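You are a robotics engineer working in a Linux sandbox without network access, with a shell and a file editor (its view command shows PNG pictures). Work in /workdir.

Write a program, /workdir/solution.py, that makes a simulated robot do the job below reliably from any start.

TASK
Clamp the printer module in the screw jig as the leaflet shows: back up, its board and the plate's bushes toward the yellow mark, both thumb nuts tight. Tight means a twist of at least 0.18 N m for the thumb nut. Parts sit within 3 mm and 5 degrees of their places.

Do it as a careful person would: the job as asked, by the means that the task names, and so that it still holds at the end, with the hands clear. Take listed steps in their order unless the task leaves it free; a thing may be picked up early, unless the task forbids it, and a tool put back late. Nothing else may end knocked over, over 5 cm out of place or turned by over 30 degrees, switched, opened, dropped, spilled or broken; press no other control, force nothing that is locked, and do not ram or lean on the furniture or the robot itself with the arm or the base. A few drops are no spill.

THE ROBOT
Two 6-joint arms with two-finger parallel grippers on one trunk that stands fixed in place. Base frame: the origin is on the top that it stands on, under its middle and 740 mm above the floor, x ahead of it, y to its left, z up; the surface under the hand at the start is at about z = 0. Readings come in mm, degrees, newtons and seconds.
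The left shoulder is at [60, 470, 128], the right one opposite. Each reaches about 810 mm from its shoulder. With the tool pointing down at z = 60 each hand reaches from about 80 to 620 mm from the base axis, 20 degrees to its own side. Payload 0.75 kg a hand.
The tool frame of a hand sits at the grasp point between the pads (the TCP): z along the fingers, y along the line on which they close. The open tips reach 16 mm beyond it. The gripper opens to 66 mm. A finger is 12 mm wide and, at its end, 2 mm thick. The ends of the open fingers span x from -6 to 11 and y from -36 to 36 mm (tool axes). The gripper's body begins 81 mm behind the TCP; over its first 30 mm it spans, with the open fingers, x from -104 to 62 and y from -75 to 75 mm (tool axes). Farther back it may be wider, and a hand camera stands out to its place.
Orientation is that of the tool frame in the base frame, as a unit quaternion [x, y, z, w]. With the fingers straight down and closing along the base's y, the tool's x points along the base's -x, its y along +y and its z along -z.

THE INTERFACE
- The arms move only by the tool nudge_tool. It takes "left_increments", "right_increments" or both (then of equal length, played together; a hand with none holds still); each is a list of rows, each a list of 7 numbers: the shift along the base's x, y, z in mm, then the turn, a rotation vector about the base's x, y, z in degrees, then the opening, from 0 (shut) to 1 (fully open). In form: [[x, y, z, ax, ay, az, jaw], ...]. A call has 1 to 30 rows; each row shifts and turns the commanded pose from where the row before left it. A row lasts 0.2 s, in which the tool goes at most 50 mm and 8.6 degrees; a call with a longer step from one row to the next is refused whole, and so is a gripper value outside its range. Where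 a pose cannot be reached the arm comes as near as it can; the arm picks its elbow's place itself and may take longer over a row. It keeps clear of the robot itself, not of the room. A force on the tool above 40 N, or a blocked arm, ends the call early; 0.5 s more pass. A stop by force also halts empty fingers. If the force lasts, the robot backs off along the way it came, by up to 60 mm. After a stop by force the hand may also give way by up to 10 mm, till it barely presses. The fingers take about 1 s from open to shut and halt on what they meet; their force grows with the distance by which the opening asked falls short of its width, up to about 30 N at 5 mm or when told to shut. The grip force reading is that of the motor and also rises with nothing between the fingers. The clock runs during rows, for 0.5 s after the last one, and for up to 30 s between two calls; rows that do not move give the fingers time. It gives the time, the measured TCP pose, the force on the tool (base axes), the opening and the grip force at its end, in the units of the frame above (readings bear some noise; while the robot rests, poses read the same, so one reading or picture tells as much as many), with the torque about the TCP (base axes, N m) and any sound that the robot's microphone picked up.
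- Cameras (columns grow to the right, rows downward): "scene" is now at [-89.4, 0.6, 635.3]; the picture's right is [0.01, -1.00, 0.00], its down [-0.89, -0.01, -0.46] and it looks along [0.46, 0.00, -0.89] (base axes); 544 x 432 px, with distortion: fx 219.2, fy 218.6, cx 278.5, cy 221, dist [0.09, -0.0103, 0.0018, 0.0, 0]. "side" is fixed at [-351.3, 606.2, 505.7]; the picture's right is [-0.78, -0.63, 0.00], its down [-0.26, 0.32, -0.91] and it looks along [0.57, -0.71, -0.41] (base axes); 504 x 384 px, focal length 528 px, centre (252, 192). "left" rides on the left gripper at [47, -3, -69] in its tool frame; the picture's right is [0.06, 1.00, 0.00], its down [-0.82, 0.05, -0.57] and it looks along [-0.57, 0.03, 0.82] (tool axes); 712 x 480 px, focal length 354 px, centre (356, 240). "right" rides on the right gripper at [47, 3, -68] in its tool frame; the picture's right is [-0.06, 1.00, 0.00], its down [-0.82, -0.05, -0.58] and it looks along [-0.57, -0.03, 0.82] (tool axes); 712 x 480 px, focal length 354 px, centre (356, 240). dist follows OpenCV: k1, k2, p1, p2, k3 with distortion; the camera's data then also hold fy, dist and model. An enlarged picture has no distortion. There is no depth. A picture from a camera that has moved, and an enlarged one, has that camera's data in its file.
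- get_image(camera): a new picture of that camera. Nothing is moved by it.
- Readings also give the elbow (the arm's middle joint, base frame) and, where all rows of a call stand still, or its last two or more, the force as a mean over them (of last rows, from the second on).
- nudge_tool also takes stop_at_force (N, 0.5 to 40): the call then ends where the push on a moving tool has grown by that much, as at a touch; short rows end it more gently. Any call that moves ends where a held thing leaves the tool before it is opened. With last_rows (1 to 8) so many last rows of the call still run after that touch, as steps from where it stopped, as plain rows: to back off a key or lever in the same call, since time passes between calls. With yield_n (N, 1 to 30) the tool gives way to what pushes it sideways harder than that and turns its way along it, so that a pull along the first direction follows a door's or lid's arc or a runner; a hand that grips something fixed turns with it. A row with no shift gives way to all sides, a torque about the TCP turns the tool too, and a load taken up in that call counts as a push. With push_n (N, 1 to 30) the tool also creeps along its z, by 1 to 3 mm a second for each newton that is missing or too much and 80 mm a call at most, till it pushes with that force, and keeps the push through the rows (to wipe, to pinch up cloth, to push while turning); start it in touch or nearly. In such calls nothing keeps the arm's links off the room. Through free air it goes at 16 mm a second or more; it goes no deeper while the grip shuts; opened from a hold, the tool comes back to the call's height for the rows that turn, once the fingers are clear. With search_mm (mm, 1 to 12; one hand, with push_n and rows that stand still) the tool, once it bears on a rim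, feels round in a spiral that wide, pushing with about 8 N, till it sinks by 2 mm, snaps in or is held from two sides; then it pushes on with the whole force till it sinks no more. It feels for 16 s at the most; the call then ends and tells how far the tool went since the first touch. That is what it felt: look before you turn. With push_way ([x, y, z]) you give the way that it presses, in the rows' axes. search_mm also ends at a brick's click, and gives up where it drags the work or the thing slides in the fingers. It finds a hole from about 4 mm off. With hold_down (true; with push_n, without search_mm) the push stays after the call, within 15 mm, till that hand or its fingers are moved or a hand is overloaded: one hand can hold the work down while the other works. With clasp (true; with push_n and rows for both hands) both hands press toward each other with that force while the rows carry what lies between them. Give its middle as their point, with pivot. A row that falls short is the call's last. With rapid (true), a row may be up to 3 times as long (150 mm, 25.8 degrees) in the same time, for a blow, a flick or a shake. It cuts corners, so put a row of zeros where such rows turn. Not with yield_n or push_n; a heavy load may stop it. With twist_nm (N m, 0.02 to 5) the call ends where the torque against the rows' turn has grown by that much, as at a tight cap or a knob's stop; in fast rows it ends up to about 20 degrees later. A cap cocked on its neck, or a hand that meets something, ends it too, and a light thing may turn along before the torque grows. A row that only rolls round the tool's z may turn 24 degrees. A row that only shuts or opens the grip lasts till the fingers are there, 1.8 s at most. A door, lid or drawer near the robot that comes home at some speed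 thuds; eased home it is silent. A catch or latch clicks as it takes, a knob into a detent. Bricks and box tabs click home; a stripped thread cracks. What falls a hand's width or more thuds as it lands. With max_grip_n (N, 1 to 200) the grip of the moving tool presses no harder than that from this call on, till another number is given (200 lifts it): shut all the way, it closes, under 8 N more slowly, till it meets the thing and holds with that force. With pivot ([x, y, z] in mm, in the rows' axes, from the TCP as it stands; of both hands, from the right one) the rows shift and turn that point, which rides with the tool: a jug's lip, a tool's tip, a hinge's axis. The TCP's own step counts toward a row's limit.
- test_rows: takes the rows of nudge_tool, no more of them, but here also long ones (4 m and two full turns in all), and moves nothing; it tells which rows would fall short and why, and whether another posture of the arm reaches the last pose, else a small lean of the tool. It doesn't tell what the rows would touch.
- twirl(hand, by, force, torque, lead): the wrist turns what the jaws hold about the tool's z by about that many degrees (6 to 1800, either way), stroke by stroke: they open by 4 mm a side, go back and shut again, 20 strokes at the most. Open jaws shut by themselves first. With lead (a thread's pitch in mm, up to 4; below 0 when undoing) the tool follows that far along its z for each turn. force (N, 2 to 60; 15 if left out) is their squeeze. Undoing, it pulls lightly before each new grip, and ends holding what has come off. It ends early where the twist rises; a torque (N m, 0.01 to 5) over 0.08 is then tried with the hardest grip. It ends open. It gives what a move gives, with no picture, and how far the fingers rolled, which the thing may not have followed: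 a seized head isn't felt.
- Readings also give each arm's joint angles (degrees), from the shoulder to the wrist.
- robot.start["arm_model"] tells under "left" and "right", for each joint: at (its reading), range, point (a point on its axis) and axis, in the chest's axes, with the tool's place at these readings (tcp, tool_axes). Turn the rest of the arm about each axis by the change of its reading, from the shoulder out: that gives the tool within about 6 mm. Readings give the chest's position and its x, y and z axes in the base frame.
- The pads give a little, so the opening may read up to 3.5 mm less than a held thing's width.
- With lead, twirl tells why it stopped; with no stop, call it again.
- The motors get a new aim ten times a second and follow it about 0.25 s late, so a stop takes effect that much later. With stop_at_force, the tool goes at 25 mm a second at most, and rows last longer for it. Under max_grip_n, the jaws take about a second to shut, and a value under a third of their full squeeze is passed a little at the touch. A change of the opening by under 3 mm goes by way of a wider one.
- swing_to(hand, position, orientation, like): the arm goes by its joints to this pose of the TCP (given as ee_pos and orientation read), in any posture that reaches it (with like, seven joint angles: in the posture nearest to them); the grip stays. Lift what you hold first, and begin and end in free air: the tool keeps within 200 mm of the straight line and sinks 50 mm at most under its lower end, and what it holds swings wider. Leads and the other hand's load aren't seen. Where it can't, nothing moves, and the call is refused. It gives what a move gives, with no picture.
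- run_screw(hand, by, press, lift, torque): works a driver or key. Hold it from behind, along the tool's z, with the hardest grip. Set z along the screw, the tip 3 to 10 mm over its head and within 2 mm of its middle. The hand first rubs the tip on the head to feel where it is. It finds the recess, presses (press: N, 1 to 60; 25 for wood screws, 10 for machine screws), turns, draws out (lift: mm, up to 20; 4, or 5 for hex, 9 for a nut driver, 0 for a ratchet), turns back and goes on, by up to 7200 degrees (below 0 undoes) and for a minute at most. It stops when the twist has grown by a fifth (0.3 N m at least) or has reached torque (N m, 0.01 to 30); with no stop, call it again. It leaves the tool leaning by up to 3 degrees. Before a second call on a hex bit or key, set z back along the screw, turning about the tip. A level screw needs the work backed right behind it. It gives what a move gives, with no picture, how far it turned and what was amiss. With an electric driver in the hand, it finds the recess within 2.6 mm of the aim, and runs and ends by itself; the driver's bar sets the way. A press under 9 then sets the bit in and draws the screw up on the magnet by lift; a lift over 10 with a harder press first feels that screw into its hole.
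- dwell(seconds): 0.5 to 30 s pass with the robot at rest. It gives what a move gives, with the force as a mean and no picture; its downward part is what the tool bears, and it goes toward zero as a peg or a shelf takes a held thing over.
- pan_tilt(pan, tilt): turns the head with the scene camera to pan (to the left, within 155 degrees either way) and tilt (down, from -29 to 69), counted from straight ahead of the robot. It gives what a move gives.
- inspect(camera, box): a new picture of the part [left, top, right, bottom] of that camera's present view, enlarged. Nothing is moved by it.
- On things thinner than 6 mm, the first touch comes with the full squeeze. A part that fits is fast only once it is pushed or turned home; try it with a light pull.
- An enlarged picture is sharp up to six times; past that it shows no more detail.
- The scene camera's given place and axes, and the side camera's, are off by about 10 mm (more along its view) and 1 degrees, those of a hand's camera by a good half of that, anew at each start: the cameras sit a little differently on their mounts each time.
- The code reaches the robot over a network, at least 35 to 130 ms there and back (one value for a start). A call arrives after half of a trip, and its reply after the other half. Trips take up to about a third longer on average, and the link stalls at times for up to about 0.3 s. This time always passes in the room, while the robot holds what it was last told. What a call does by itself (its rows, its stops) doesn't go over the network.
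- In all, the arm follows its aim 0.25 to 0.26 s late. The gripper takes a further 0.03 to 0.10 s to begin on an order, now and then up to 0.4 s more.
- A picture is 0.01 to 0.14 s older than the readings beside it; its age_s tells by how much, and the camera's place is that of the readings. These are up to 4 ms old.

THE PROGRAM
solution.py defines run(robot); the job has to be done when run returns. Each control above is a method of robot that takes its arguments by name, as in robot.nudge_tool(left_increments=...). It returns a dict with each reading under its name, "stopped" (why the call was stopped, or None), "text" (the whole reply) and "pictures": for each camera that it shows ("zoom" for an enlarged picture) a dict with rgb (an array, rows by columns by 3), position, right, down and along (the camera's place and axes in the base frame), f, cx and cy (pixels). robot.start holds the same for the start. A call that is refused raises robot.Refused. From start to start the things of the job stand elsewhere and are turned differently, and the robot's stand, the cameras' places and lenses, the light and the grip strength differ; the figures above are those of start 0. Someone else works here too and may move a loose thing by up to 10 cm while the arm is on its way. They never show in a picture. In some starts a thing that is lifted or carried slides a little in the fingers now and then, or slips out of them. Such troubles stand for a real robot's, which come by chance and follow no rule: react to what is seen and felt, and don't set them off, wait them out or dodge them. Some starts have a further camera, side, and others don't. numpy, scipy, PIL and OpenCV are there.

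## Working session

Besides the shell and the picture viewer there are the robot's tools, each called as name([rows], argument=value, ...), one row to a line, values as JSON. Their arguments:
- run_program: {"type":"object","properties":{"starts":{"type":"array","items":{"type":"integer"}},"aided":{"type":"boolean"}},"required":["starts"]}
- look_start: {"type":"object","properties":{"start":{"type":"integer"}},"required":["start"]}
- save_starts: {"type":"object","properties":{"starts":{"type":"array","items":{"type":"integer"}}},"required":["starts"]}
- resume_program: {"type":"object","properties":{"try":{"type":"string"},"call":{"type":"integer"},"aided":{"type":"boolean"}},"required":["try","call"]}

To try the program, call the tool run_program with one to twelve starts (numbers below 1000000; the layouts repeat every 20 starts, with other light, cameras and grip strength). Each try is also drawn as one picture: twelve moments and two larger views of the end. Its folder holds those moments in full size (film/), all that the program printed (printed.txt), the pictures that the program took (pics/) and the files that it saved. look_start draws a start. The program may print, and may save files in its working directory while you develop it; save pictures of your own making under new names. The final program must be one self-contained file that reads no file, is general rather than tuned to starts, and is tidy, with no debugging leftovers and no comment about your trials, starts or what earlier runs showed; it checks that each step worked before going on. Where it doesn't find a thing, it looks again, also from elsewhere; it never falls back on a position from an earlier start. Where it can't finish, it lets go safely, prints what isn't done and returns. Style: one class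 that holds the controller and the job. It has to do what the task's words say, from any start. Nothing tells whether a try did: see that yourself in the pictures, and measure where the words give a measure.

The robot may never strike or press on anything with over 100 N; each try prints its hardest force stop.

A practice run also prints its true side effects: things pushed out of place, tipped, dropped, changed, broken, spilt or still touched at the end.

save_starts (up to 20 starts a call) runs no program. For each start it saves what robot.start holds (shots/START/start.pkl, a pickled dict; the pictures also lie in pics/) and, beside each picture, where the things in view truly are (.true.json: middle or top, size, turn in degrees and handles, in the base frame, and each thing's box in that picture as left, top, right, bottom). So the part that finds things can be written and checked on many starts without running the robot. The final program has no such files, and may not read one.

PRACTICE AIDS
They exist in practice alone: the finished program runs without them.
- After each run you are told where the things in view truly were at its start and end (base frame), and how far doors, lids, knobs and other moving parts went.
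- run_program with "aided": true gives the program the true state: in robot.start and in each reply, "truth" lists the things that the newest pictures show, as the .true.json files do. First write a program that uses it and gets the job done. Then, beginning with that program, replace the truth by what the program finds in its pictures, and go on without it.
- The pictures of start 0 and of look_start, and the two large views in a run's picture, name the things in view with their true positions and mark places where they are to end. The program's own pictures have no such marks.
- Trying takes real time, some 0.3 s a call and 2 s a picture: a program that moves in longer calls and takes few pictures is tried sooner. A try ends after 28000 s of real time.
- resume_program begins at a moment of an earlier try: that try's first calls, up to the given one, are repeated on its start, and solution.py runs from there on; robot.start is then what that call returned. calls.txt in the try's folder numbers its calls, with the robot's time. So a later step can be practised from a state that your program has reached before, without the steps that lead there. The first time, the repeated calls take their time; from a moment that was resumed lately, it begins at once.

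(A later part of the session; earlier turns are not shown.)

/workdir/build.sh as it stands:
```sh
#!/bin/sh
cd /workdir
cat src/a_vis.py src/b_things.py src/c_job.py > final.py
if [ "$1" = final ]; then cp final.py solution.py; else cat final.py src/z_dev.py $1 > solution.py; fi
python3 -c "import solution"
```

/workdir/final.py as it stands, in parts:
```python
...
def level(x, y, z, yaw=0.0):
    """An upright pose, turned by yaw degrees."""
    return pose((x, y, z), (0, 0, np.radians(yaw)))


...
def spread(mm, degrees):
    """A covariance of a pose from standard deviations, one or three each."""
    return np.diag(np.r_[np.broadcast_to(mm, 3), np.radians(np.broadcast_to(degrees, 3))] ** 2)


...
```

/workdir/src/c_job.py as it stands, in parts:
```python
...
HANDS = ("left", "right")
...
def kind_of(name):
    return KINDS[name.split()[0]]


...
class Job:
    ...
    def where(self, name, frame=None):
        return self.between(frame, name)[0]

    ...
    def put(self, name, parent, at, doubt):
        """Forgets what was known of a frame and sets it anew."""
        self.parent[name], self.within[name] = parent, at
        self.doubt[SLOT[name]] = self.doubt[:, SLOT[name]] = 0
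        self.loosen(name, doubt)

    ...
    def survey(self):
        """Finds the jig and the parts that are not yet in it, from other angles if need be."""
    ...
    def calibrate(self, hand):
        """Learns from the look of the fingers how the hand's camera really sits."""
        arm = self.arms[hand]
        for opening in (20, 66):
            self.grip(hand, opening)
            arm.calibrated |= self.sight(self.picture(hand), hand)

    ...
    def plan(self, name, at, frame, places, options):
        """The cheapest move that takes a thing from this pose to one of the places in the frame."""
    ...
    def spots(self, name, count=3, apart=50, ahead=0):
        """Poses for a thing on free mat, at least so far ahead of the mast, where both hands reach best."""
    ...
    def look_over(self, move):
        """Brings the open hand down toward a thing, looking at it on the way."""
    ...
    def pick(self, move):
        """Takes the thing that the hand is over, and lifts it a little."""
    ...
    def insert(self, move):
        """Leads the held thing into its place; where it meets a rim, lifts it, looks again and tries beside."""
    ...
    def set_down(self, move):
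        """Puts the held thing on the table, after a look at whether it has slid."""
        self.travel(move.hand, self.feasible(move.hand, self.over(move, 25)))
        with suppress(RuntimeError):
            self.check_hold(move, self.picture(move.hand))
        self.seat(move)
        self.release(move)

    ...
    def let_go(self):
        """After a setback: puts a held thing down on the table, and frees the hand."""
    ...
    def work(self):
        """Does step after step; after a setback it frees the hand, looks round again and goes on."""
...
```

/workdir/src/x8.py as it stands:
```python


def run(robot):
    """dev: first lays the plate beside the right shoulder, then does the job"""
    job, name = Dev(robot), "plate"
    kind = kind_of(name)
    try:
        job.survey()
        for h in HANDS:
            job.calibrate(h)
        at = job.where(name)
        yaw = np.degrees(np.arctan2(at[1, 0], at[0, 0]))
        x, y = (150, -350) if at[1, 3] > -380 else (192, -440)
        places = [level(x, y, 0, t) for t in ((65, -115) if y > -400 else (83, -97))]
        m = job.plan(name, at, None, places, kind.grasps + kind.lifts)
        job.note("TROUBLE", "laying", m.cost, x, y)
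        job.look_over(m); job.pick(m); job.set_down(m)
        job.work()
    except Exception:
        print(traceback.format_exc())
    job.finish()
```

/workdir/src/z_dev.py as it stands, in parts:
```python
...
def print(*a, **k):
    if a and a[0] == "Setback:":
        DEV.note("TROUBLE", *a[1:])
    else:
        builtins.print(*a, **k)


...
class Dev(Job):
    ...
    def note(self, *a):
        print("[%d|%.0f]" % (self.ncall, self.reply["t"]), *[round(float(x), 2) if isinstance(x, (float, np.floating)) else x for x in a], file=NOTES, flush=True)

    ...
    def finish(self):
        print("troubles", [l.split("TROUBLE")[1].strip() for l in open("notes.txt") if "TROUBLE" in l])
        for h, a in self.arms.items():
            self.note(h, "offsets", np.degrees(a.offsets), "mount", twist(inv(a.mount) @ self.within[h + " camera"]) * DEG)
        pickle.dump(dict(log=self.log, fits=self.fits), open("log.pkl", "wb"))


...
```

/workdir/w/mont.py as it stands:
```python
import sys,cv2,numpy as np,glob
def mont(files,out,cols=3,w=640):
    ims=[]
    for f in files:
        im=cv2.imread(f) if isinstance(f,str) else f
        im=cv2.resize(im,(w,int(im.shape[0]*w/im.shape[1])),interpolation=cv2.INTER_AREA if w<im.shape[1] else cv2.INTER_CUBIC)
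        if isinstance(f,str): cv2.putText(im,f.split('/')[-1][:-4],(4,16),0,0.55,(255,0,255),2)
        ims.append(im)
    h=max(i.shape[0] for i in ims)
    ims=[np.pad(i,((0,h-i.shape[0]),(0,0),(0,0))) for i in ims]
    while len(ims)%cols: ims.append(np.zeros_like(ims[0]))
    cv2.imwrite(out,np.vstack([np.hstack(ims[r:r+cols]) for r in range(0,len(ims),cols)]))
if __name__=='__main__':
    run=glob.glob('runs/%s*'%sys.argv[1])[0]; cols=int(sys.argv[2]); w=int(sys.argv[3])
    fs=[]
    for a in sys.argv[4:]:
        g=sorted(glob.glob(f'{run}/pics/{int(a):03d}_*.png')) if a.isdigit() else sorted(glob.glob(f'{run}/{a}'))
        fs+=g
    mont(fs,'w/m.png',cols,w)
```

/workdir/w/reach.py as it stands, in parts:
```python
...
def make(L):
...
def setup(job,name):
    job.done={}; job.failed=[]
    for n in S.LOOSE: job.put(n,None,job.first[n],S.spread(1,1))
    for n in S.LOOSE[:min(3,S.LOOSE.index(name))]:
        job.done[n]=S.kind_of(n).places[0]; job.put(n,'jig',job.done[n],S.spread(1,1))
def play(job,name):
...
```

run_program(starts=[4,19,14,9])

```text
start 4: the program ran to its end; ended at 48 s after 39 calls; force stops 1, the hardest at 47 N; side effects: jig plate is still touched; picture: runs/047_start4/film.png
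truly, at the start (base frame, mm): module nest middle [246.0, 227.0, 11.0], turned 58.0 degrees; bare printer module middle [436.0, 131.0, 16.0], turned 85.0 degrees; guide plate middle [184.0, -243.0, 11.0], turned 66.0 degrees; thumb nut middle [430.0, -131.0, 8.0], turned 49.0 degrees; thumb nut middle [354.0, -232.0, 8.0], turned -166.0 degrees; screw jig leaflet middle [608.0, -111.0, 133.0], turned -90.0 degrees; top case middle [315.0, 400.0, 16.0], turned -88.0 degrees; pink display cloth middle [594.0, 338.0, 20.0]
truly, at the end (base frame, mm): module nest middle [246.0, 227.0, 11.0], turned 58.0 degrees; bare printer module middle [436.0, 131.0, 16.0], turned 85.0 degrees; guide plate middle [137.0, -355.0, 61.0], turned 65.0 degrees; thumb nut middle [430.0, -131.0, 8.0], turned 49.0 degrees; thumb nut middle [354.0, -232.0, 8.0], turned -166.0 degrees; top case middle [315.0, 400.0, 16.0], turned -88.0 degrees; display middle [365.0, 525.0, 5.0], turned -93.0 degrees; keypad middle [270.0, 525.0, 7.0], turned -85.0 degrees; printer cover middle [465.0, 510.0, 18.0], turned -86.0 degrees; pink display cloth middle [594.0, 338.0, 20.0]; bottom case middle [345.0, 660.0, 25.0], turned -90.0 degrees; solder reel middle [515.0, -510.0, 15.0], turned 130.0 degrees; terminal leaflet middle [638.0, 660.0, 133.0], turned -90.0 degrees
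Traceback (most recent call last):
  File "solution.py", line 1760, in run
    job.look_over(m); job.pick(m); job.set_down(m)
                                   ~~~~~~~~~~~~^^^
  File "solution.py", line 1442, in set_down
    self.travel(move.hand, self.feasible(move.hand, self.over(move, 25)))
    ~~~~~~~~~~~^^^^^^^^^^^^^^^^^^^^^^^^^^^^^^^^^^^^^^^^^^^^^^^^^^^^^^^^^^
  File "solution.py", line 1050, in travel
    self.go(hand, target, within)
    ~~~~~~~^^^^^^^^^^^^^^^^^^^^^^
  File "solution.py", line 1031, in go
    self.step(hand, target, speed)
    ~~~~~~~~~^^^^^^^^^^^^^^^^^^^^^
  File "solution.py", line 1661, in step
    left = super().step(hand, target, speed, free)
  File "solution.py", line 1016, in step
    self.follow(hand, path, free)
    ~~~~~~~~~~~^^^^^^^^^^^^^^^^^^
  File "solution.py", line 991, in follow
    self.drive(hand, aims + aims[-1:])
    ~~~~~~~~~~^^^^^^^^^^^^^^^^^^^^^^^^
  File "solution.py", line 979, in drive
    raise RuntimeError(f"the {hand} arm was stopped")
RuntimeError: the right arm was stopped

troubles ['laying 2.5 150 -350']

start 19: the program ran to its end; ended at 438 s after 350 calls; force stops 0; side effects: none; picture: runs/047_start19/film.png
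truly, at the start (base frame, mm): module nest middle [94.0, 181.0, 11.0], turned 125.0 degrees; bare printer module middle [243.0, 102.0, 16.0], turned 108.0 degrees; guide plate middle [275.0, -447.0, 11.0], turned 82.0 degrees; thumb nut middle [250.0, -248.0, 8.0], turned -54.0 degrees; thumb nut middle [316.0, -22.0, 8.0], turned 148.0 degrees; screw jig leaflet middle [504.0, -60.0, 133.0], turned -92.0 degrees; pink display cloth middle [494.0, 338.0, 20.0]; top case middle [215.0, 400.0, 16.0], turned -88.0 degrees; solder reel middle [415.0, -510.0, 15.0], turned 130.0 degrees
truly, at the end (base frame, mm): module nest middle [215.0, -90.0, 23.0], turned -90.0 degrees; bare printer module middle [218.0, -89.0, 33.0], turned 90.0 degrees; guide plate middle [189.0, -443.0, 18.0], turned 89.0 degrees; thumb nut middle [250.0, -248.0, 8.0], turned -54.0 degrees; thumb nut middle [316.0, -22.0, 8.0], turned 148.0 degrees; solder reel middle [415.0, -510.0, 15.0], turned 130.0 degrees; top case middle [215.0, 400.0, 16.0], turned -88.0 degrees; printer cover middle [365.0, 510.0, 18.0], turned -86.0 degrees; pink display cloth middle [494.0, 338.0, 20.0]; display middle [265.0, 525.0, 5.0], turned -93.0 degrees; solder reel middle [445.0, -600.0, 15.0], turned 90.0 degrees; solder reel middle [525.0, -540.0, 15.0], turned 170.0 degrees; keypad middle [170.0, 525.0, 7.0], turned -85.0 degrees; screw jig leaflet middle [504.0, -60.0, 133.0], turned -92.0 degrees; terminal leaflet middle [538.0, 660.0, 133.0], turned -90.0 degrees; bottom case middle [245.0, 660.0, 25.0], turned -90.0 degrees
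Not done: the plate is not in the jig; the nut 1 is not in the jig; the nut 2 is not in the jig
troubles ['laying 3.8 192 -440', 'no hand can take the plate to the jig', 'no hand can take the plate to the jig', 'no hand can take the plate to the jig', 'no hand can take the plate to the jig', 'no hand can take the plate to the jig', 'no hand can take the plate to the jig', 'no hand can take the plate to the jig', 'no hand can take the plate to the jig', 'no hand can take the plate to the jig', 'no hand can take the plate to the jig', 'no hand can take the plate to the jig', 'no hand can take the plate to the jig']

start 14: the program ran to its end; ended at 48 s after 39 calls; force stops 1, the hardest at 44 N; side effects: jig plate is still touched; picture: runs/047_start14/film.png
truly, at the start (base frame, mm): module nest middle [257.0, 182.0, 11.0], turned -76.0 degrees; bare printer module middle [413.0, 117.0, 16.0], turned 69.0 degrees; guide plate middle [168.0, -314.0, 11.0], turned 13.0 degrees; thumb nut middle [395.0, -295.0, 8.0], turned -55.0 degrees; thumb nut middle [341.0, -226.0, 8.0], turned 165.0 degrees; screw jig leaflet middle [615.0, -57.0, 133.0], turned -89.0 degrees; top case middle [315.0, 400.0, 16.0], turned -88.0 degrees
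truly, at the end (base frame, mm): module nest middle [257.0, 182.0, 11.0], turned -76.0 degrees; bare printer module middle [413.0, 117.0, 16.0], turned 69.0 degrees; guide plate middle [142.0, -351.0, 58.0], turned 65.0 degrees; thumb nut middle [395.0, -295.0, 8.0], turned -55.0 degrees; thumb nut middle [341.0, -226.0, 8.0], turned 165.0 degrees; top case middle [315.0, 400.0, 16.0], turned -88.0 degrees; display middle [365.0, 525.0, 5.0], turned -93.0 degrees; keypad middle [270.0, 525.0, 7.0], turned -85.0 degrees; printer cover middle [465.0, 510.0, 18.0], turned -86.0 degrees; pink display cloth middle [594.0, 338.0, 20.0]; bottom case middle [345.0, 660.0, 25.0], turned -90.0 degrees; solder reel middle [515.0, -510.0, 15.0], turned 130.0 degrees; terminal leaflet middle [639.0, 660.0, 133.0], turned -90.0 degrees
Traceback (most recent call last):
  File "solution.py", line 1760, in run
    job.look_over(m); job.pick(m); job.set_down(m)
                                   ~~~~~~~~~~~~^^^
  File "solution.py", line 1442, in set_down
    self.travel(move.hand, self.feasible(move.hand, self.over(move, 25)))
    ~~~~~~~~~~~^^^^^^^^^^^^^^^^^^^^^^^^^^^^^^^^^^^^^^^^^^^^^^^^^^^^^^^^^^
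  File "solution.py", line 1050, in travel
    self.go(hand, target, within)
    ~~~~~~~^^^^^^^^^^^^^^^^^^^^^^
  File "solution.py", line 1031, in go
    self.step(hand, target, speed)
    ~~~~~~~~~^^^^^^^^^^^^^^^^^^^^^
  File "solution.py", line 1661, in step
    left = super().step(hand, target, speed, free)
  File "solution.py", line 1016, in step
    self.follow(hand, path, free)
    ~~~~~~~~~~~^^^^^^^^^^^^^^^^^^
  File "solution.py", line 991, in follow
    self.drive(hand, aims + aims[-1:])
    ~~~~~~~~~~^^^^^^^^^^^^^^^^^^^^^^^^
  File "solution.py", line 979, in drive
    raise RuntimeError(f"the {hand} arm was stopped")
RuntimeError: the right arm was stopped

troubles ['laying 2.5 150 -350']

start 9: the program ran to its end; ended at 49 s after 39 calls; force stops 1, the hardest at 47 N; side effects: jig plate is still touched; picture: runs/047_start9/film.png
truly, at the start (base frame, mm): module nest middle [444.0, 35.0, 11.0], turned -79.0 degrees; bare printer module middle [347.0, 223.0, 16.0], turned 87.0 degrees; guide plate middle [282.0, -339.0, 11.0], turned 82.0 degrees; thumb nut middle [357.0, 134.0, 8.0], turned -85.0 degrees; thumb nut middle [180.0, -36.0, 8.0], turned 87.0 degrees; screw jig leaflet middle [630.0, 28.0, 133.0], turned -90.0 degrees; solder reel middle [515.0, -410.0, 15.0], turned 130.0 degrees; top case middle [315.0, 500.0, 16.0], turned -88.0 degrees
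truly, at the end (base frame, mm): module nest middle [444.0, 35.0, 11.0], turned -79.0 degrees; bare printer module middle [347.0, 223.0, 16.0], turned 87.0 degrees; guide plate middle [143.0, -350.0, 58.0], turned 65.0 degrees; thumb nut middle [357.0, 134.0, 8.0], turned -85.0 degrees; thumb nut middle [180.0, -36.0, 8.0], turned 87.0 degrees; top case middle [315.0, 500.0, 16.0], turned -88.0 degrees; pink display cloth middle [594.0, 438.0, 20.0]; display middle [365.0, 625.0, 5.0], turned -93.0 degrees; printer cover middle [465.0, 610.0, 18.0], turned -86.0 degrees; keypad middle [270.0, 625.0, 7.0], turned -85.0 degrees; solder reel middle [515.0, -410.0, 15.0], turned 130.0 degrees; solder reel middle [545.0, -500.0, 15.0], turned 90.0 degrees
Traceback (most recent call last):
  File "solution.py", line 1760, in run
    job.look_over(m); job.pick(m); job.set_down(m)
                                   ~~~~~~~~~~~~^^^
  File "solution.py", line 1442, in set_down
    self.travel(move.hand, self.feasible(move.hand, self.over(move, 25)))
    ~~~~~~~~~~~^^^^^^^^^^^^^^^^^^^^^^^^^^^^^^^^^^^^^^^^^^^^^^^^^^^^^^^^^^
  File "solution.py", line 1050, in travel
    self.go(hand, target, within)
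    ~~~~~~~^^^^^^^^^^^^^^^^^^^^^^
  File "solution.py", line 1031, in go
    self.step(hand, target, speed)
    ~~~~~~~~~^^^^^^^^^^^^^^^^^^^^^
  File "solution.py", line 1661, in step
    left = super().step(hand, target, speed, free)
  File "solution.py", line 1016, in step
    self.follow(hand, path, free)
    ~~~~~~~~~~~^^^^^^^^^^^^^^^^^^
  File "solution.py", line 991, in follow
    self.drive(hand, aims + aims[-1:])
    ~~~~~~~~~~^^^^^^^^^^^^^^^^^^^^^^^^
  File "solution.py", line 979, in drive
    raise RuntimeError(f"the {hand} arm was stopped")
RuntimeError: the right arm was stopped

troubles ['laying 2.5 150 -350']
```

```bash
cd /workdir && grep -E "STOPPED|TROUBLE|PLAN|FIND plate|placed|blocked|handsaw|see.* s sup" runs/047_start19/notes.txt | cut -c1-200 | head -40; python3 w/ov.py 047_start19 2 600 $(grep -E "FIND plate" runs/047_start19/notes.txt | sed -n '2,3p' | sed -E 's/.*\(([0-9.]+), ([0-9]+)\), \(.*\(.*/\2:plate/')
```

```text
[10|9] FIND plate True [ 299.66 -438.32    0.01] up [ 0. -0.  1.] tilt 0 4 [(1.0, 10), (1.0, 10), (1.0, 10)] 4.2s true []
[21|23] TROUBLE laying 3.8 192 -440
[66|67] FIND plate True [ 183.55 -434.95   17.86] up [ 0.    0.87 -0.49] tilt 119 55 [(1.0, 62), (1.0, 62), (0.69, 62)] 20.2s true []
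[70|67] PLAN nest [ 94.48 186.96   0.01] left cost 2.68 grasp [ 43.7  -21.25  25.56] [-0.    0.99  0.1 ] to jig [ 0.  0. 12.] 0.5s
[90|116]   true [] est [261.82 -82.05  80.25] off [  1.55 -42.14  68.28   0.15  -0.48   0.33] placed
[93|119]   true [] est [ 192.5  -114.91   75.75] off [-30.07  28.02  63.78   0.23   0.21  -0.33] placed
[121|157] handsaw nest [ 0.16  0.15  0.7   0.09 -0.4   0.48]
[122|157]   see nest s sup 0.91 n 195 sur 0.5 [ 0.26 -0.18  0.13 -0.08  0.23 -0.06] 
[122|157] placed nest True [ 0.41  0.05  0.76  0.08 -0.34  0.48]
[122|157] PLAN module [244.08 106.61   0.  ] left cost 1.04 grasp [ 0.57  2.3  25.35] [-0.98  0.   -0.17] to jig [ 0.   0.  16.5] 0.1s
[140|181]   true [] est [138.55 -85.62  85.28] off [ -1.72 -82.    68.82  -0.49   0.23   0.24] placed
[142|183]   true [] est [220.19 -46.7   77.85] off [-39.82   0.12  61.35  -0.12   0.57  -0.02] placed
[144|185]   true [] est [221.08 -86.03  75.45] off [-0.45  0.46 58.98  0.31  0.57 -0.35] placed
[148|190]   true [] est [221.06 -85.61  36.47] off [-0.85  0.44 20.   -0.03  0.11 -0.14] placed
[166|217] handsaw module [-0.61  0.72  0.32 -0.05 -0.06  0.09]
[167|217]   see jig s sup 0.96 n 299 sur 0.62 [ 0.06  0.21 -0.21  0.25  0.13  0.03] 
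[167|217]   see module s sup 0.8 n 78 sur 0.23 [-0.24 -0.09 -0.08  0.   -0.03 -0.01] 
[167|217] placed module True [-0.84  0.66  0.24 -0.09 -0.09  0.09]
[169|218] TROUBLE no hand can take the plate to the jig
[179|224] FIND plate True [ 192.38 -439.78   29.6 ] up [ 0.   -0.87 -0.49] tilt 119 55 [(1.0, 175), (1.0, 175), (0.67, 175)] 19.8s true []
[185|238] TROUBLE no hand can take the plate to the jig
[195|244] FIND plate True [ 192.55 -439.85   29.61] up [ 0.   -0.87 -0.49] tilt 119 55 [(1.0, 191), (1.0, 191), (0.7, 191)] 19.8s true []
[201|258] TROUBLE no hand can take the plate to the jig
[211|264] FIND plate True [ 184.34 -439.06   17.84] up [ 0.    0.87 -0.49] tilt 119 55 [(1.0, 207), (1.0, 207), (0.67, 207)] 16.8s true []
[217|276] TROUBLE no hand can take the plate to the jig
[227|282] FIND plate True [ 192.29 -440.01   29.66] up [ 0.   -0.87 -0.49] tilt 119 55 [(1.0, 223), (1.0, 223), (0.67, 223)] 19.0s true []
[233|295] TROUBLE no hand can take the plate to the jig
[243|301] FIND plate True [ 192.39 -440.01   29.71] up [ 0.   -0.87 -0.49] tilt 119 55 [(1.0, 239), (1.0, 239), (0.7, 239)] 19.3s true []
[249|314] TROUBLE no hand can take the plate to the jig
[259|319] FIND plate True [ 184.36 -439.17   17.91] up [-0.    0.87 -0.49] tilt 119 55 [(1.0, 255), (1.0, 255), (0.67, 255)] 20.6s true []
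[265|335] TROUBLE no hand can take the plate to the jig
[275|340] FIND plate True [ 192.22 -440.08   29.78] up [ 0.   -0.87 -0.49] tilt 119 55 [(1.0, 271), (1.0, 271), (0.7, 271)] 17.3s true []
[281|352] TROUBLE no hand can take the plate to the jig
[291|358] FIND plate True [ 184.25 -439.21   17.99] up [ 0.    0.87 -0.49] tilt 119 55 [(1.0, 287), (1.0, 287), (0.7, 287)] 18.3s true []
[297|371] TROUBLE no hand can take the plate to the jig
[307|377] FIND plate True [ 192.11 -440.13   29.82] up [ 0.   -0.87 -0.49] tilt 119 55 [(1.0, 303), (1.0, 303), (0.68, 303)] 20.6s true []
[313|392] TROUBLE no hand can take the plate to the jig
[323|398] FIND plate True [ 184.19 -439.26   18.01] up [-0.    0.87 -0.49] tilt 119 55 [(1.0, 319), (1.0, 319), (0.69, 319)] 19.1s true []
[329|413] TROUBLE no hand can take the plate to the jig
[339|419] FIND plate True [ 191.99 -440.11   29.96] up [ 0.   -0.87 -0.49] tilt 119 55 [(1.0, 335), (1.0, 335), (0.67, 335)] 19.3s true []
```

View /workdir/w/m.png

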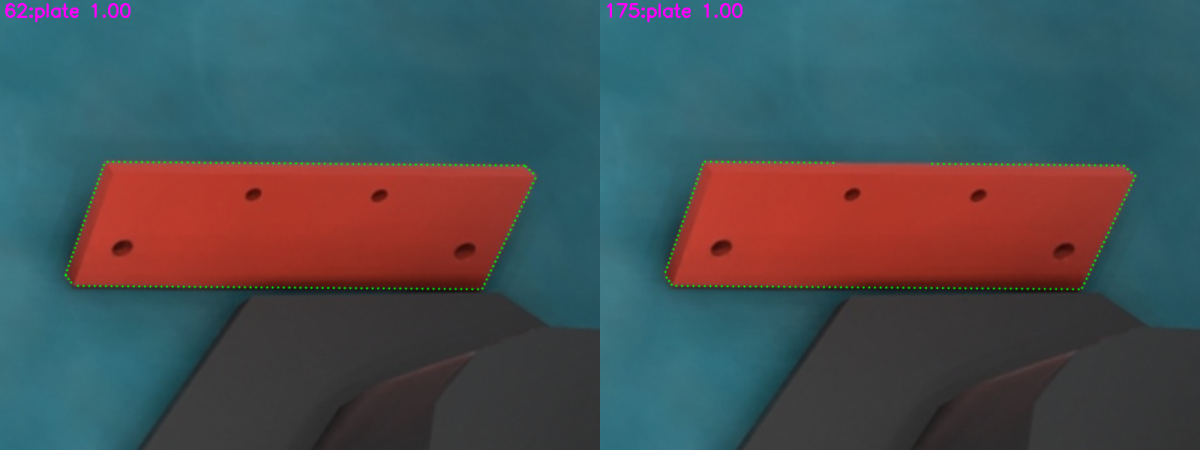

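```bash
cd /workdir && sed -i 's/(150, -350) if at\[1, 3\] > -380 else (192, -440)/(143, -318) if at[1, 3] > -380 else (208, -440)/' src/x8.py && ./build.sh src/x8.py; rm -rf runs/047_*/pics; df -h /workdir | tail -1
```

```text
/dev/vda        252G  7.0G   75G   9% /
```

run_program(starts=[4,19,14])

```text
start 4: the program ran to its end; ended at 48 s after 39 calls; force stops 1, the hardest at 40 N; side effects: jig plate is still touched; picture: runs/048_start4/film.png
truly, at the start (base frame, mm): module nest middle [246.0, 227.0, 11.0], turned 58.0 degrees; bare printer module middle [436.0, 131.0, 16.0], turned 85.0 degrees; guide plate middle [184.0, -243.0, 11.0], turned 66.0 degrees; thumb nut middle [430.0, -131.0, 8.0], turned 49.0 degrees; thumb nut middle [354.0, -232.0, 8.0], turned -166.0 degrees; screw jig leaflet middle [608.0, -111.0, 133.0], turned -90.0 degrees; top case middle [315.0, 400.0, 16.0], turned -88.0 degrees; pink display cloth middle [594.0, 338.0, 20.0]
truly, at the end (base frame, mm): module nest middle [246.0, 227.0, 11.0], turned 58.0 degrees; bare printer module middle [436.0, 131.0, 16.0], turned 85.0 degrees; guide plate middle [129.0, -322.0, 51.0], turned 64.0 degrees; thumb nut middle [430.0, -131.0, 8.0], turned 49.0 degrees; thumb nut middle [354.0, -232.0, 8.0], turned -166.0 degrees; top case middle [315.0, 400.0, 16.0], turned -88.0 degrees; display middle [365.0, 525.0, 5.0], turned -93.0 degrees; keypad middle [270.0, 525.0, 7.0], turned -85.0 degrees; printer cover middle [465.0, 510.0, 18.0], turned -86.0 degrees; pink display cloth middle [594.0, 338.0, 20.0]; bottom case middle [345.0, 660.0, 25.0], turned -90.0 degrees; solder reel middle [515.0, -510.0, 15.0], turned 130.0 degrees; terminal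 leaflet middle [638.0, 660.0, 133.0], turned -90.0 degrees
Traceback (most recent call last):
  File "solution.py", line 1760, in run
    job.look_over(m); job.pick(m); job.set_down(m)
                                   ~~~~~~~~~~~~^^^
  File "solution.py", line 1442, in set_down
    self.travel(move.hand, self.feasible(move.hand, self.over(move, 25)))
    ~~~~~~~~~~~^^^^^^^^^^^^^^^^^^^^^^^^^^^^^^^^^^^^^^^^^^^^^^^^^^^^^^^^^^
  File "solution.py", line 1050, in travel
    self.go(hand, target, within)
    ~~~~~~~^^^^^^^^^^^^^^^^^^^^^^
  File "solution.py", line 1031, in go
    self.step(hand, target, speed)
    ~~~~~~~~~^^^^^^^^^^^^^^^^^^^^^
  File "solution.py", line 1661, in step
    left = super().step(hand, target, speed, free)
  File "solution.py", line 1016, in step
    self.follow(hand, path, free)
    ~~~~~~~~~~~^^^^^^^^^^^^^^^^^^
  File "solution.py", line 991, in follow
    self.drive(hand, aims + aims[-1:])
    ~~~~~~~~~~^^^^^^^^^^^^^^^^^^^^^^^^
  File "solution.py", line 979, in drive
    raise RuntimeError(f"the {hand} arm was stopped")
RuntimeError: the right arm was stopped

troubles ['laying 2.5 143 -318']

start 19: the program ran to its end; ended at 618 s after 399 calls; force stops 0; side effects: none; picture: runs/048_start19/film.png
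truly, at the start (base frame, mm): module nest middle [94.0, 181.0, 11.0], turned 125.0 degrees; bare printer module middle [243.0, 102.0, 16.0], turned 108.0 degrees; guide plate middle [275.0, -447.0, 11.0], turned 82.0 degrees; thumb nut middle [250.0, -248.0, 8.0], turned -54.0 degrees; thumb nut middle [316.0, -22.0, 8.0], turned 148.0 degrees; screw jig leaflet middle [504.0, -60.0, 133.0], turned -92.0 degrees; pink display cloth middle [494.0, 338.0, 20.0]; top case middle [215.0, 400.0, 16.0], turned -88.0 degrees; solder reel middle [415.0, -510.0, 15.0], turned 130.0 degrees
truly, at the end (base frame, mm): module nest middle [215.0, -90.0, 23.0], turned -90.0 degrees; bare printer module middle [218.0, -89.0, 33.0], turned 90.0 degrees; guide plate middle [222.0, -90.0, 60.0], turned -90.0 degrees; thumb nut middle [215.0, -148.0, 63.0], turned 27.0 degrees; thumb nut middle [215.0, -32.0, 63.0], turned -126.0 degrees; top case middle [215.0, 400.0, 16.0], turned -88.0 degrees; printer cover middle [365.0, 510.0, 18.0], turned -86.0 degrees; pink display cloth middle [494.0, 338.0, 20.0]; solder reel middle [415.0, -510.0, 15.0], turned 130.0 degrees; display middle [265.0, 525.0, 5.0], turned -93.0 degrees; keypad middle [170.0, 525.0, 7.0], turned -85.0 degrees; solder reel middle [525.0, -540.0, 15.0], turned 170.0 degrees; solder reel middle [445.0, -600.0, 15.0], turned 90.0 degrees; screw jig leaflet middle [504.0, -60.0, 133.0], turned -92.0 degrees; terminal leaflet middle [538.0, 660.0, 133.0], turned -90.0 degrees; bottom case middle [245.0, 660.0, 25.0], turned -90.0 degrees
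The module is clamped and both nuts are tight.
troubles ['laying 2.77 208 -440']

start 14: the program ran to its end; ended at 31 s after 28 calls; force stops 0; side effects: none; picture: runs/048_start14/film.png
truly, at the start (base frame, mm): module nest middle [257.0, 182.0, 11.0], turned -76.0 degrees; bare printer module middle [413.0, 117.0, 16.0], turned 69.0 degrees; guide plate middle [168.0, -314.0, 11.0], turned 13.0 degrees; thumb nut middle [395.0, -295.0, 8.0], turned -55.0 degrees; thumb nut middle [341.0, -226.0, 8.0], turned 165.0 degrees; screw jig leaflet middle [615.0, -57.0, 133.0], turned -89.0 degrees; top case middle [315.0, 400.0, 16.0], turned -88.0 degrees
truly, at the end (base frame, mm): module nest middle [257.0, 182.0, 11.0], turned -76.0 degrees; bare printer module middle [413.0, 117.0, 16.0], turned 69.0 degrees; guide plate middle [205.0, -375.0, 11.0], turned 17.0 degrees; thumb nut middle [395.0, -295.0, 8.0], turned -55.0 degrees; thumb nut middle [341.0, -226.0, 8.0], turned 165.0 degrees; top case middle [315.0, 400.0, 16.0], turned -88.0 degrees; display middle [365.0, 525.0, 5.0], turned -93.0 degrees; keypad middle [270.0, 525.0, 7.0], turned -85.0 degrees; printer cover middle [465.0, 510.0, 18.0], turned -86.0 degrees; pink display cloth middle [594.0, 338.0, 20.0]; bottom case middle [345.0, 660.0, 25.0], turned -90.0 degrees; solder reel middle [515.0, -510.0, 15.0], turned 130.0 degrees; terminal leaflet middle [639.0, 660.0, 133.0], turned -90.0 degrees
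Traceback (most recent call last):
  File "solution.py", line 1760, in run
    job.look_over(m); job.pick(m); job.set_down(m)
    ~~~~~~~~~~~~~^^^
  File "solution.py", line 1230, in look_over
    raise RuntimeError(f"the {name} is not where it was")
RuntimeError: the plate is not where it was

troubles ['laying 2.5 143 -318']
```

```bash
cd /workdir && diff src_046/c_job.py src/c_job.py; diff src_046/b_things.py src/b_things.py; grep -E "STOPPED|TROUBLE|PLAN|placed |blocked|handsaw|see.* s sup" runs/048_start19/notes.txt | grep -v "true \[" | cut -c1-200; tail -8 runs/048_start4/notes.txt | cut -c1-200
```

```text
205a206,211
>     def jig_view(self):
>         """An enlarged view of the jig from the head, which the estimate takes in."""
>         view = self.close_view(apply(self.where("jig"), (0, 0, 30)))
>         self.sight(view, "jig")
>         return view
> 
494c500
<             low = self.posture(hand, target) if gap > -6 else None
---
>             low = self.posture(hand, target) if gap > -9 else None
515c521,522
<                     total = cost + self.strain(hand, base @ place @ grasp, kind.width + 6, name) * (1.5 if frame else 1)
---
>                     end = base @ place @ grasp
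>                     total = cost + self.strain(hand, end, kind.widths[0] + 6, name) * (1.5 if frame else 1)
623c630
<         return arm.opening == 0 and abs(arm.width - kind_of(move.name).width) < 7
---
>         return arm.opening == 0 and any(abs(arm.width - width) < 7 for width in kind_of(move.name).widths)
829c836
<         """Puts the held part in its place in the jig, and looks at how it sits."""
---
>         """Puts the held part in its place and looks at how it sits; along the jig the head sees that best."""
839a847,849
>         self.park(hand)
>         self.loosen(name, spread((1.5, 0, 0), 0))
>         self.sight(self.jig_view(), name)
912,913c922
<             view = self.close_view(apply(self.where("jig"), (0, 0, 30)))
<             self.sight(view, "jig")
---
>             view = self.jig_view()
149c149
< # colour and size: its patch in a picture from above; width and opening: of the fingers on it and on the way to it;
---
> # colour and size: its patch in a picture from above; widths and opening: of the fingers on it and on the way to it;
157c157
<         width=11.5, opening=32, slant=0, ways=(),
---
>         widths=[11.5], opening=32, slant=0, ways=(),
164c164
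<         colour="black", size=(64, 64), width=58, opening=66, slant=0.17, middle=(0, 1.5, 15), ways=(0, 180),
---
>         colour="black", size=(64, 64), widths=[58], opening=66, slant=0.17, middle=(0, 1.5, 15), ways=(0, 180),
169c169
<         width=30.5, opening=52, slant=0, ways=(),
---
>         widths=[30.5, 13], opening=52, slant=0, ways=(),
171c171,172
<                 for grasp in grasps([(0, 0, 10)], [turn], (0, 10, -10, 20, -20), cost)], lifts=[],
---
>                 for grasp in grasps([(0, 0, 10)], [turn], (0, 10, -10, 20, -20), cost)],
>         lifts=grasps([(0, 0, 11)], (0, 90, 180, -90), (15, -15, 28, -28, 36, -36), 1),
176c177
<         width=27, opening=48, slant=0, middle=(0, 0, 10.7), ways=range(0, 360, 15),
---
>         widths=[27], opening=48, slant=0, middle=(0, 0, 10.7), ways=range(0, 360, 15),
[21|23] TROUBLE laying 2.77 208 -440
[69|65] PLAN nest [ 93.93 186.16   0.01] left cost 2.72 grasp [ 43.7  -21.25  25.56] [-0.    0.99  0.1 ] to jig [ 0.  0. 12.] 0.4s
[113|163] handsaw nest [ 0.27  0.09  0.6   0.07 -0.19  0.44]
[114|163]   see nest s sup 0.91 n 194 sur 0.42 [ 0.12 -0.18  0.14  0.01  0.12 -0.12] 
[114|163] placed nest True [ 0.38 -0.01  0.69  0.12 -0.21  0.41]
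[114|163] PLAN module [243.76 105.15   0.  ] left cost 1.09 grasp [ 0.57  2.3  25.35] [-0.98  0.   -0.17] to jig [ 0.   0.  16.5] 0.2s
[155|219] handsaw module [-0.74  0.43  0.6  -0.05  0.15  0.11]
[156|219]   see jig s sup 0.95 n 297 sur 0.61 [ 0.05  0.18 -0.25  0.23  0.14  0.04] 
[156|219]   see module s sup 0.79 n 75 sur 0.24 [ 0.02 -0.14 -0.12 -0.   -0.02  0.01] 
[156|219] placed module True [-0.71  0.36  0.47 -0.12  0.11  0.11]
[158|220] PLAN plate [ 197.2  -441.67   14.17] right cost 4.38 grasp [ 0.    8.67 23.87] [-0.   -0.94  0.34] to jig [ 0.   0.  49.5] 5.5s
[203|294] handsaw plate [-0.07 -0.3   0.24 -0.7  -0.08  0.09]
[204|294]   see jig s sup 0.96 n 246 sur 0.64 [ 0.07  0.17 -0.26  0.14  0.22  0.09] 
[204|294]   see plate s sup 1.0 n 213 sur 0.3 [-0.22 -0.01  0.07  0.21 -0.   -0.04] 
[204|294] placed plate True [-0.28 -0.31  0.28 -0.58 -0.07  0.07]
[204|294] PLAN nut 1 [319.25 -20.15  -0.  ] right cost 1.55 grasp [ 0.  0. 20.] [-0.5  -0.87 -0.  ] to jig [-58.    0.   55.5] 1.6s
[294|448] STOPPED stopped in row 14 (right hand): the torque grew by the amount asked; the commanded pose is now the measured one
[298|453] PLAN nut 2 [ 253.26 -247.1    -0.  ] right cost 1.18 grasp [ 0.  0. 20.] [-0.5  -0.87 -0.  ] to jig [58.   0.  55.5] 0.3s
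[386|603] STOPPED stopped in row 14 (right hand): the torque grew by the amount asked; the commanded pose is now the measured one
[399|618]   see jig s sup 0.96 n 241 sur 0.64 [ 0.1   0.17 -0.21  0.12  0.23  0.1 ] 
[399|618]   see nest s sup 0.96 n 118 sur 0.21 [ 0.   -0.05  0.07  0.01  0.09 -0.06] 
[399|618]   see plate s sup 1.0 n 193 sur 0.3 [-0.04 -0.11  0.03 -0.09 -0.07  0.05] 
[399|618]   see nut 1 s sup 0.86 n 40 sur 0.69 [ 0.17 -0.38  0.17  0.08  0.03 -0.  ] 
[399|618]   see+ nut 1 s sup 0.9 n 42 sur 0.34 [ 0.26 -0.65 -0.03  0.05  0.01  0.01] 
[399|618]   see nut 2 s sup 0.85 n 45 sur 0.44 [-0.15 -0.18  0.17  0.03 -0.05  0.  ] 
[399|618]   see+ nut 2 s sup 0.85 n 46 sur 0.21 [-0.25 -0.33 -0.02  0.03 -0.04  0.01] 
[33|40]     step r 25.0 left [-0.87 -0.6  -0.89 -0.05  0.11  0.01] lag [ 0.06 -1.7  -0.6   0.1   0.1  -0.12] F [0.4, 1.0, -8.1]
[34|40]   see plate r sup 0.96 n 231 sur 0.61 [ 0.02 -0.13 -0.89 -0.03 -0.32  0.07] 
[35|42]     step r 20.0 left [-0.12  0.01 -0.27 -0.05  0.13  0.17] lag [ 0.06 -1.62 -0.76  0.14  0.22 -0.3 ] F [-0.1, -0.1, -6.9]
[36|44]     step r 40.0 left [0.1  0.9  0.43 0.01 0.02 0.04] lag [ 0.11 -1.56 -0.96  0.17  0.31 -0.11] F [-0.4, -0.3, -7.5]
[38|46]     step r 95.9 left [-0.47 -0.43 -0.35 -0.56  0.27 -0.1 ] lag [ 0.17 -0.92 -0.19  0.15  0.52  0.3 ] F [5.7, 7.8, -1.7]
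[39|48] STOPPED stopped in row 5 (right hand): the force on the tool passed its limit at 40 N (the readings are from after the stop); the commanded pose is now the measured one
[39|48] left offsets [ 0.  0. -0. -0. -0.  0.] mount [-2.62  5.49 -3.06 -0.26  0.28  0.1 ]
[39|48] right offsets [ 0.13  1.08 -1.35 -0.33 -0.25 -0.24] mount [ 5.77  3.53 -6.68 -0.59  0.01 -0.15]
```

```bash
cd /workdir && cat > src/x8.py <<'E'


def run(robot):
    """dev: first lays the plate beside the right shoulder, then does the job"""
    job, name = Dev(robot), "plate"
    kind = kind_of(name)
    try:
        job.survey()
        for h in HANDS:
            job.calibrate(h)
        for _ in range(2):
            try:
                job.strains = {}
                m = job.plan(name, job.where(name), None, [level(175, -338, 0, t) for t in (62, -118)], kind.grasps + kind.lifts)
                job.note("TROUBLE", "laying", m.cost)
                job.look_over(m); job.pick(m); job.set_down(m)
                break
            except RuntimeError as e:
                job.note("TROUBLE", e)
                job.let_go(); job.survey()
        job.work()
    except Exception:
        print(traceback.format_exc())
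    job.finish()
E
./build.sh src/x8.py; rm -rf runs/048_*/pics; cat > w/reach5.py <<'E'
import sys; sys.path.insert(0,'w')
from reach import *
job=make(4)
for p,t in (((175,-338),62),((175,-338),-118),((170,-335),62),((165,-330),62),((160,-330),65)):
    setup(job,'plate'); job.put('plate',None,S.level(*p,0,t),S.spread(1,1)); print(p,t,play(job,'plate'))
E
python3 w/reach5.py
```

```text
(175, -338) 62 ([('r', 4.3, 'J')], True)
(175, -338) -118 ([('r', 2.5, 'J')], True)
(170, -335) 62 ([('r', 2.5, [147.0, 0.0]), ('r', 0.4, 'J')], True)
(165, -330) 62 ([('r', 2.5, [147.0, 0.0]), ('r', 0.4, 'J')], True)
(160, -330) 65 ([('r', 2.5, [147.0, 0.0]), ('r', 0.4, 'J')], True)
```

```bash
cd /workdir && cat > src/x8.py <<'E'


def run(robot):
    """dev: first lays the plate beside the right shoulder, fetches it by a grasp across, then does the job"""
    job, name = Dev(robot), "plate"
    kind = kind_of(name)
    across = [(g, c) for g, c in kind.lifts if abs(g[1, 1]) > 0.9 and g[2, 2] > -0.9]
    try:
        job.survey()
        for h in HANDS:
            job.calibrate(h)
        for places in ([level(170, -325, 0, 62)], None):
            for _ in range(2):
                try:
                    job.strains = {}
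                    m = job.plan(name, job.where(name), None, places or job.spots(name), kind.grasps + kind.lifts if places else across)
                    job.note("TROUBLE", "laying", m.cost)
                    job.look_over(m); job.pick(m); job.set_down(m); job.survey()
                    break
                except RuntimeError as e:
                    job.note("TROUBLE", e)
                    job.let_go(); job.survey()
        job.work()
    except Exception:
        print(traceback.format_exc())
    job.finish()
E
./build.sh src/x8.py
```

```text
(no output)
```

run_program(starts=[4,14,9])

```text
start 4: the program ran to its end; ended at 693 s after 473 calls; force stops 1, the hardest at 40 N; side effects: none; picture: runs/049_start4/film.png
truly, at the start (base frame, mm): module nest middle [246.0, 227.0, 11.0], turned 58.0 degrees; bare printer module middle [436.0, 131.0, 16.0], turned 85.0 degrees; guide plate middle [184.0, -243.0, 11.0], turned 66.0 degrees; thumb nut middle [430.0, -131.0, 8.0], turned 49.0 degrees; thumb nut middle [354.0, -232.0, 8.0], turned -166.0 degrees; screw jig leaflet middle [608.0, -111.0, 133.0], turned -90.0 degrees; top case middle [315.0, 400.0, 16.0], turned -88.0 degrees; pink display cloth middle [594.0, 338.0, 20.0]
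truly, at the end (base frame, mm): module nest middle [315.0, -90.0, 23.0], turned -90.0 degrees; bare printer module middle [319.0, -89.0, 33.0], turned 90.0 degrees; guide plate middle [322.0, -90.0, 60.0], turned -90.0 degrees; thumb nut middle [315.0, -32.0, 63.0], turned 158.0 degrees; thumb nut middle [315.0, -148.0, 63.0], turned -97.0 degrees; top case middle [315.0, 400.0, 16.0], turned -88.0 degrees; display middle [365.0, 525.0, 5.0], turned -93.0 degrees; keypad middle [270.0, 525.0, 7.0], turned -85.0 degrees; printer cover middle [465.0, 510.0, 18.0], turned -86.0 degrees; solder reel middle [515.0, -510.0, 15.0], turned 130.0 degrees; pink display cloth middle [594.0, 338.0, 20.0]; bottom case middle [345.0, 660.0, 25.0], turned -90.0 degrees; solder reel middle [545.0, -600.0, 15.0], turned 90.0 degrees; screw jig leaflet middle [608.0, -111.0, 133.0], turned -90.0 degrees; solder reel middle [625.0, -540.0, 15.0], turned 170.0 degrees; terminal leaflet middle [638.0, 660.0, 133.0], turned -90.0 degrees
The module is clamped and both nuts are tight.
troubles ['laying 2.5', 'the plate is not where it was', 'laying 2.5', 'the right arm was stopped', 'laying 3.83']

start 14: the program ran to its end; ended at 770 s after 543 calls; force stops 0; side effects: none; picture: runs/049_start14/film.png
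truly, at the start (base frame, mm): module nest middle [257.0, 182.0, 11.0], turned -76.0 degrees; bare printer module middle [413.0, 117.0, 16.0], turned 69.0 degrees; guide plate middle [168.0, -314.0, 11.0], turned 13.0 degrees; thumb nut middle [395.0, -295.0, 8.0], turned -55.0 degrees; thumb nut middle [341.0, -226.0, 8.0], turned 165.0 degrees; screw jig leaflet middle [615.0, -57.0, 133.0], turned -89.0 degrees; top case middle [315.0, 400.0, 16.0], turned -88.0 degrees
truly, at the end (base frame, mm): module nest middle [315.0, -90.0, 23.0], turned 90.0 degrees; bare printer module middle [317.0, -90.0, 33.0], turned 90.0 degrees; guide plate middle [322.0, -90.0, 60.0], turned -90.0 degrees; thumb nut middle [315.0, -148.0, 63.0], turned 55.0 degrees; thumb nut middle [315.0, -32.0, 63.0], turned -119.0 degrees; top case middle [315.0, 400.0, 16.0], turned -88.0 degrees; display middle [365.0, 525.0, 5.0], turned -93.0 degrees; keypad middle [270.0, 525.0, 7.0], turned -85.0 degrees; printer cover middle [465.0, 510.0, 18.0], turned -86.0 degrees; solder reel middle [515.0, -510.0, 15.0], turned 130.0 degrees; pink display cloth middle [594.0, 338.0, 20.0]; bottom case middle [345.0, 660.0, 25.0], turned -90.0 degrees; solder reel middle [545.0, -600.0, 15.0], turned 90.0 degrees; solder reel middle [625.0, -540.0, 15.0], turned 170.0 degrees; screw jig leaflet middle [615.0, -57.0, 133.0], turned -89.0 degrees; terminal leaflet middle [639.0, 660.0, 133.0], turned -90.0 degrees
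The module is clamped and both nuts are tight.
troubles ['laying 2.5', 'laying 3.8', 'the left arm was stopped', 'the nut 1 is not in the hand as it should be', 'the right arm was stopped']

start 9: the program ran to its end; ended at 748 s after 512 calls; force stops 0; side effects: none; picture: runs/049_start9/film.png
truly, at the start (base frame, mm): module nest middle [444.0, 35.0, 11.0], turned -79.0 degrees; bare printer module middle [347.0, 223.0, 16.0], turned 87.0 degrees; guide plate middle [282.0, -339.0, 11.0], turned 82.0 degrees; thumb nut middle [357.0, 134.0, 8.0], turned -85.0 degrees; thumb nut middle [180.0, -36.0, 8.0], turned 87.0 degrees; screw jig leaflet middle [630.0, 28.0, 133.0], turned -90.0 degrees; solder reel middle [515.0, -410.0, 15.0], turned 130.0 degrees; top case middle [315.0, 500.0, 16.0], turned -88.0 degrees
truly, at the end (base frame, mm): module nest middle [315.0, 10.0, 23.0], turned -90.0 degrees; bare printer module middle [317.0, 12.0, 33.0], turned 90.0 degrees; guide plate middle [323.0, 11.0, 60.0], turned -90.0 degrees; thumb nut middle [315.0, 68.0, 63.0], turned 2.0 degrees; thumb nut middle [315.0, -48.0, 63.0], turned 134.0 degrees; top case middle [315.0, 500.0, 16.0], turned -88.0 degrees; solder reel middle [515.0, -410.0, 15.0], turned 130.0 degrees; solder reel middle [545.0, -500.0, 15.0], turned 90.0 degrees; pink display cloth middle [594.0, 438.0, 20.0]; display middle [365.0, 625.0, 5.0], turned -93.0 degrees; printer cover middle [465.0, 610.0, 18.0], turned -86.0 degrees; keypad middle [270.0, 625.0, 7.0], turned -85.0 degrees; solder reel middle [625.0, -440.0, 15.0], turned 170.0 degrees; bottom case middle [345.0, 760.0, 25.0], turned -90.0 degrees
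The module is clamped and both nuts are tight.
troubles ['laying 2.5', 'the plate is not where it was', 'laying 2.5', 'laying 3.8', 'the plate is not in the hand as it should be', 'the right arm was stopped']
```

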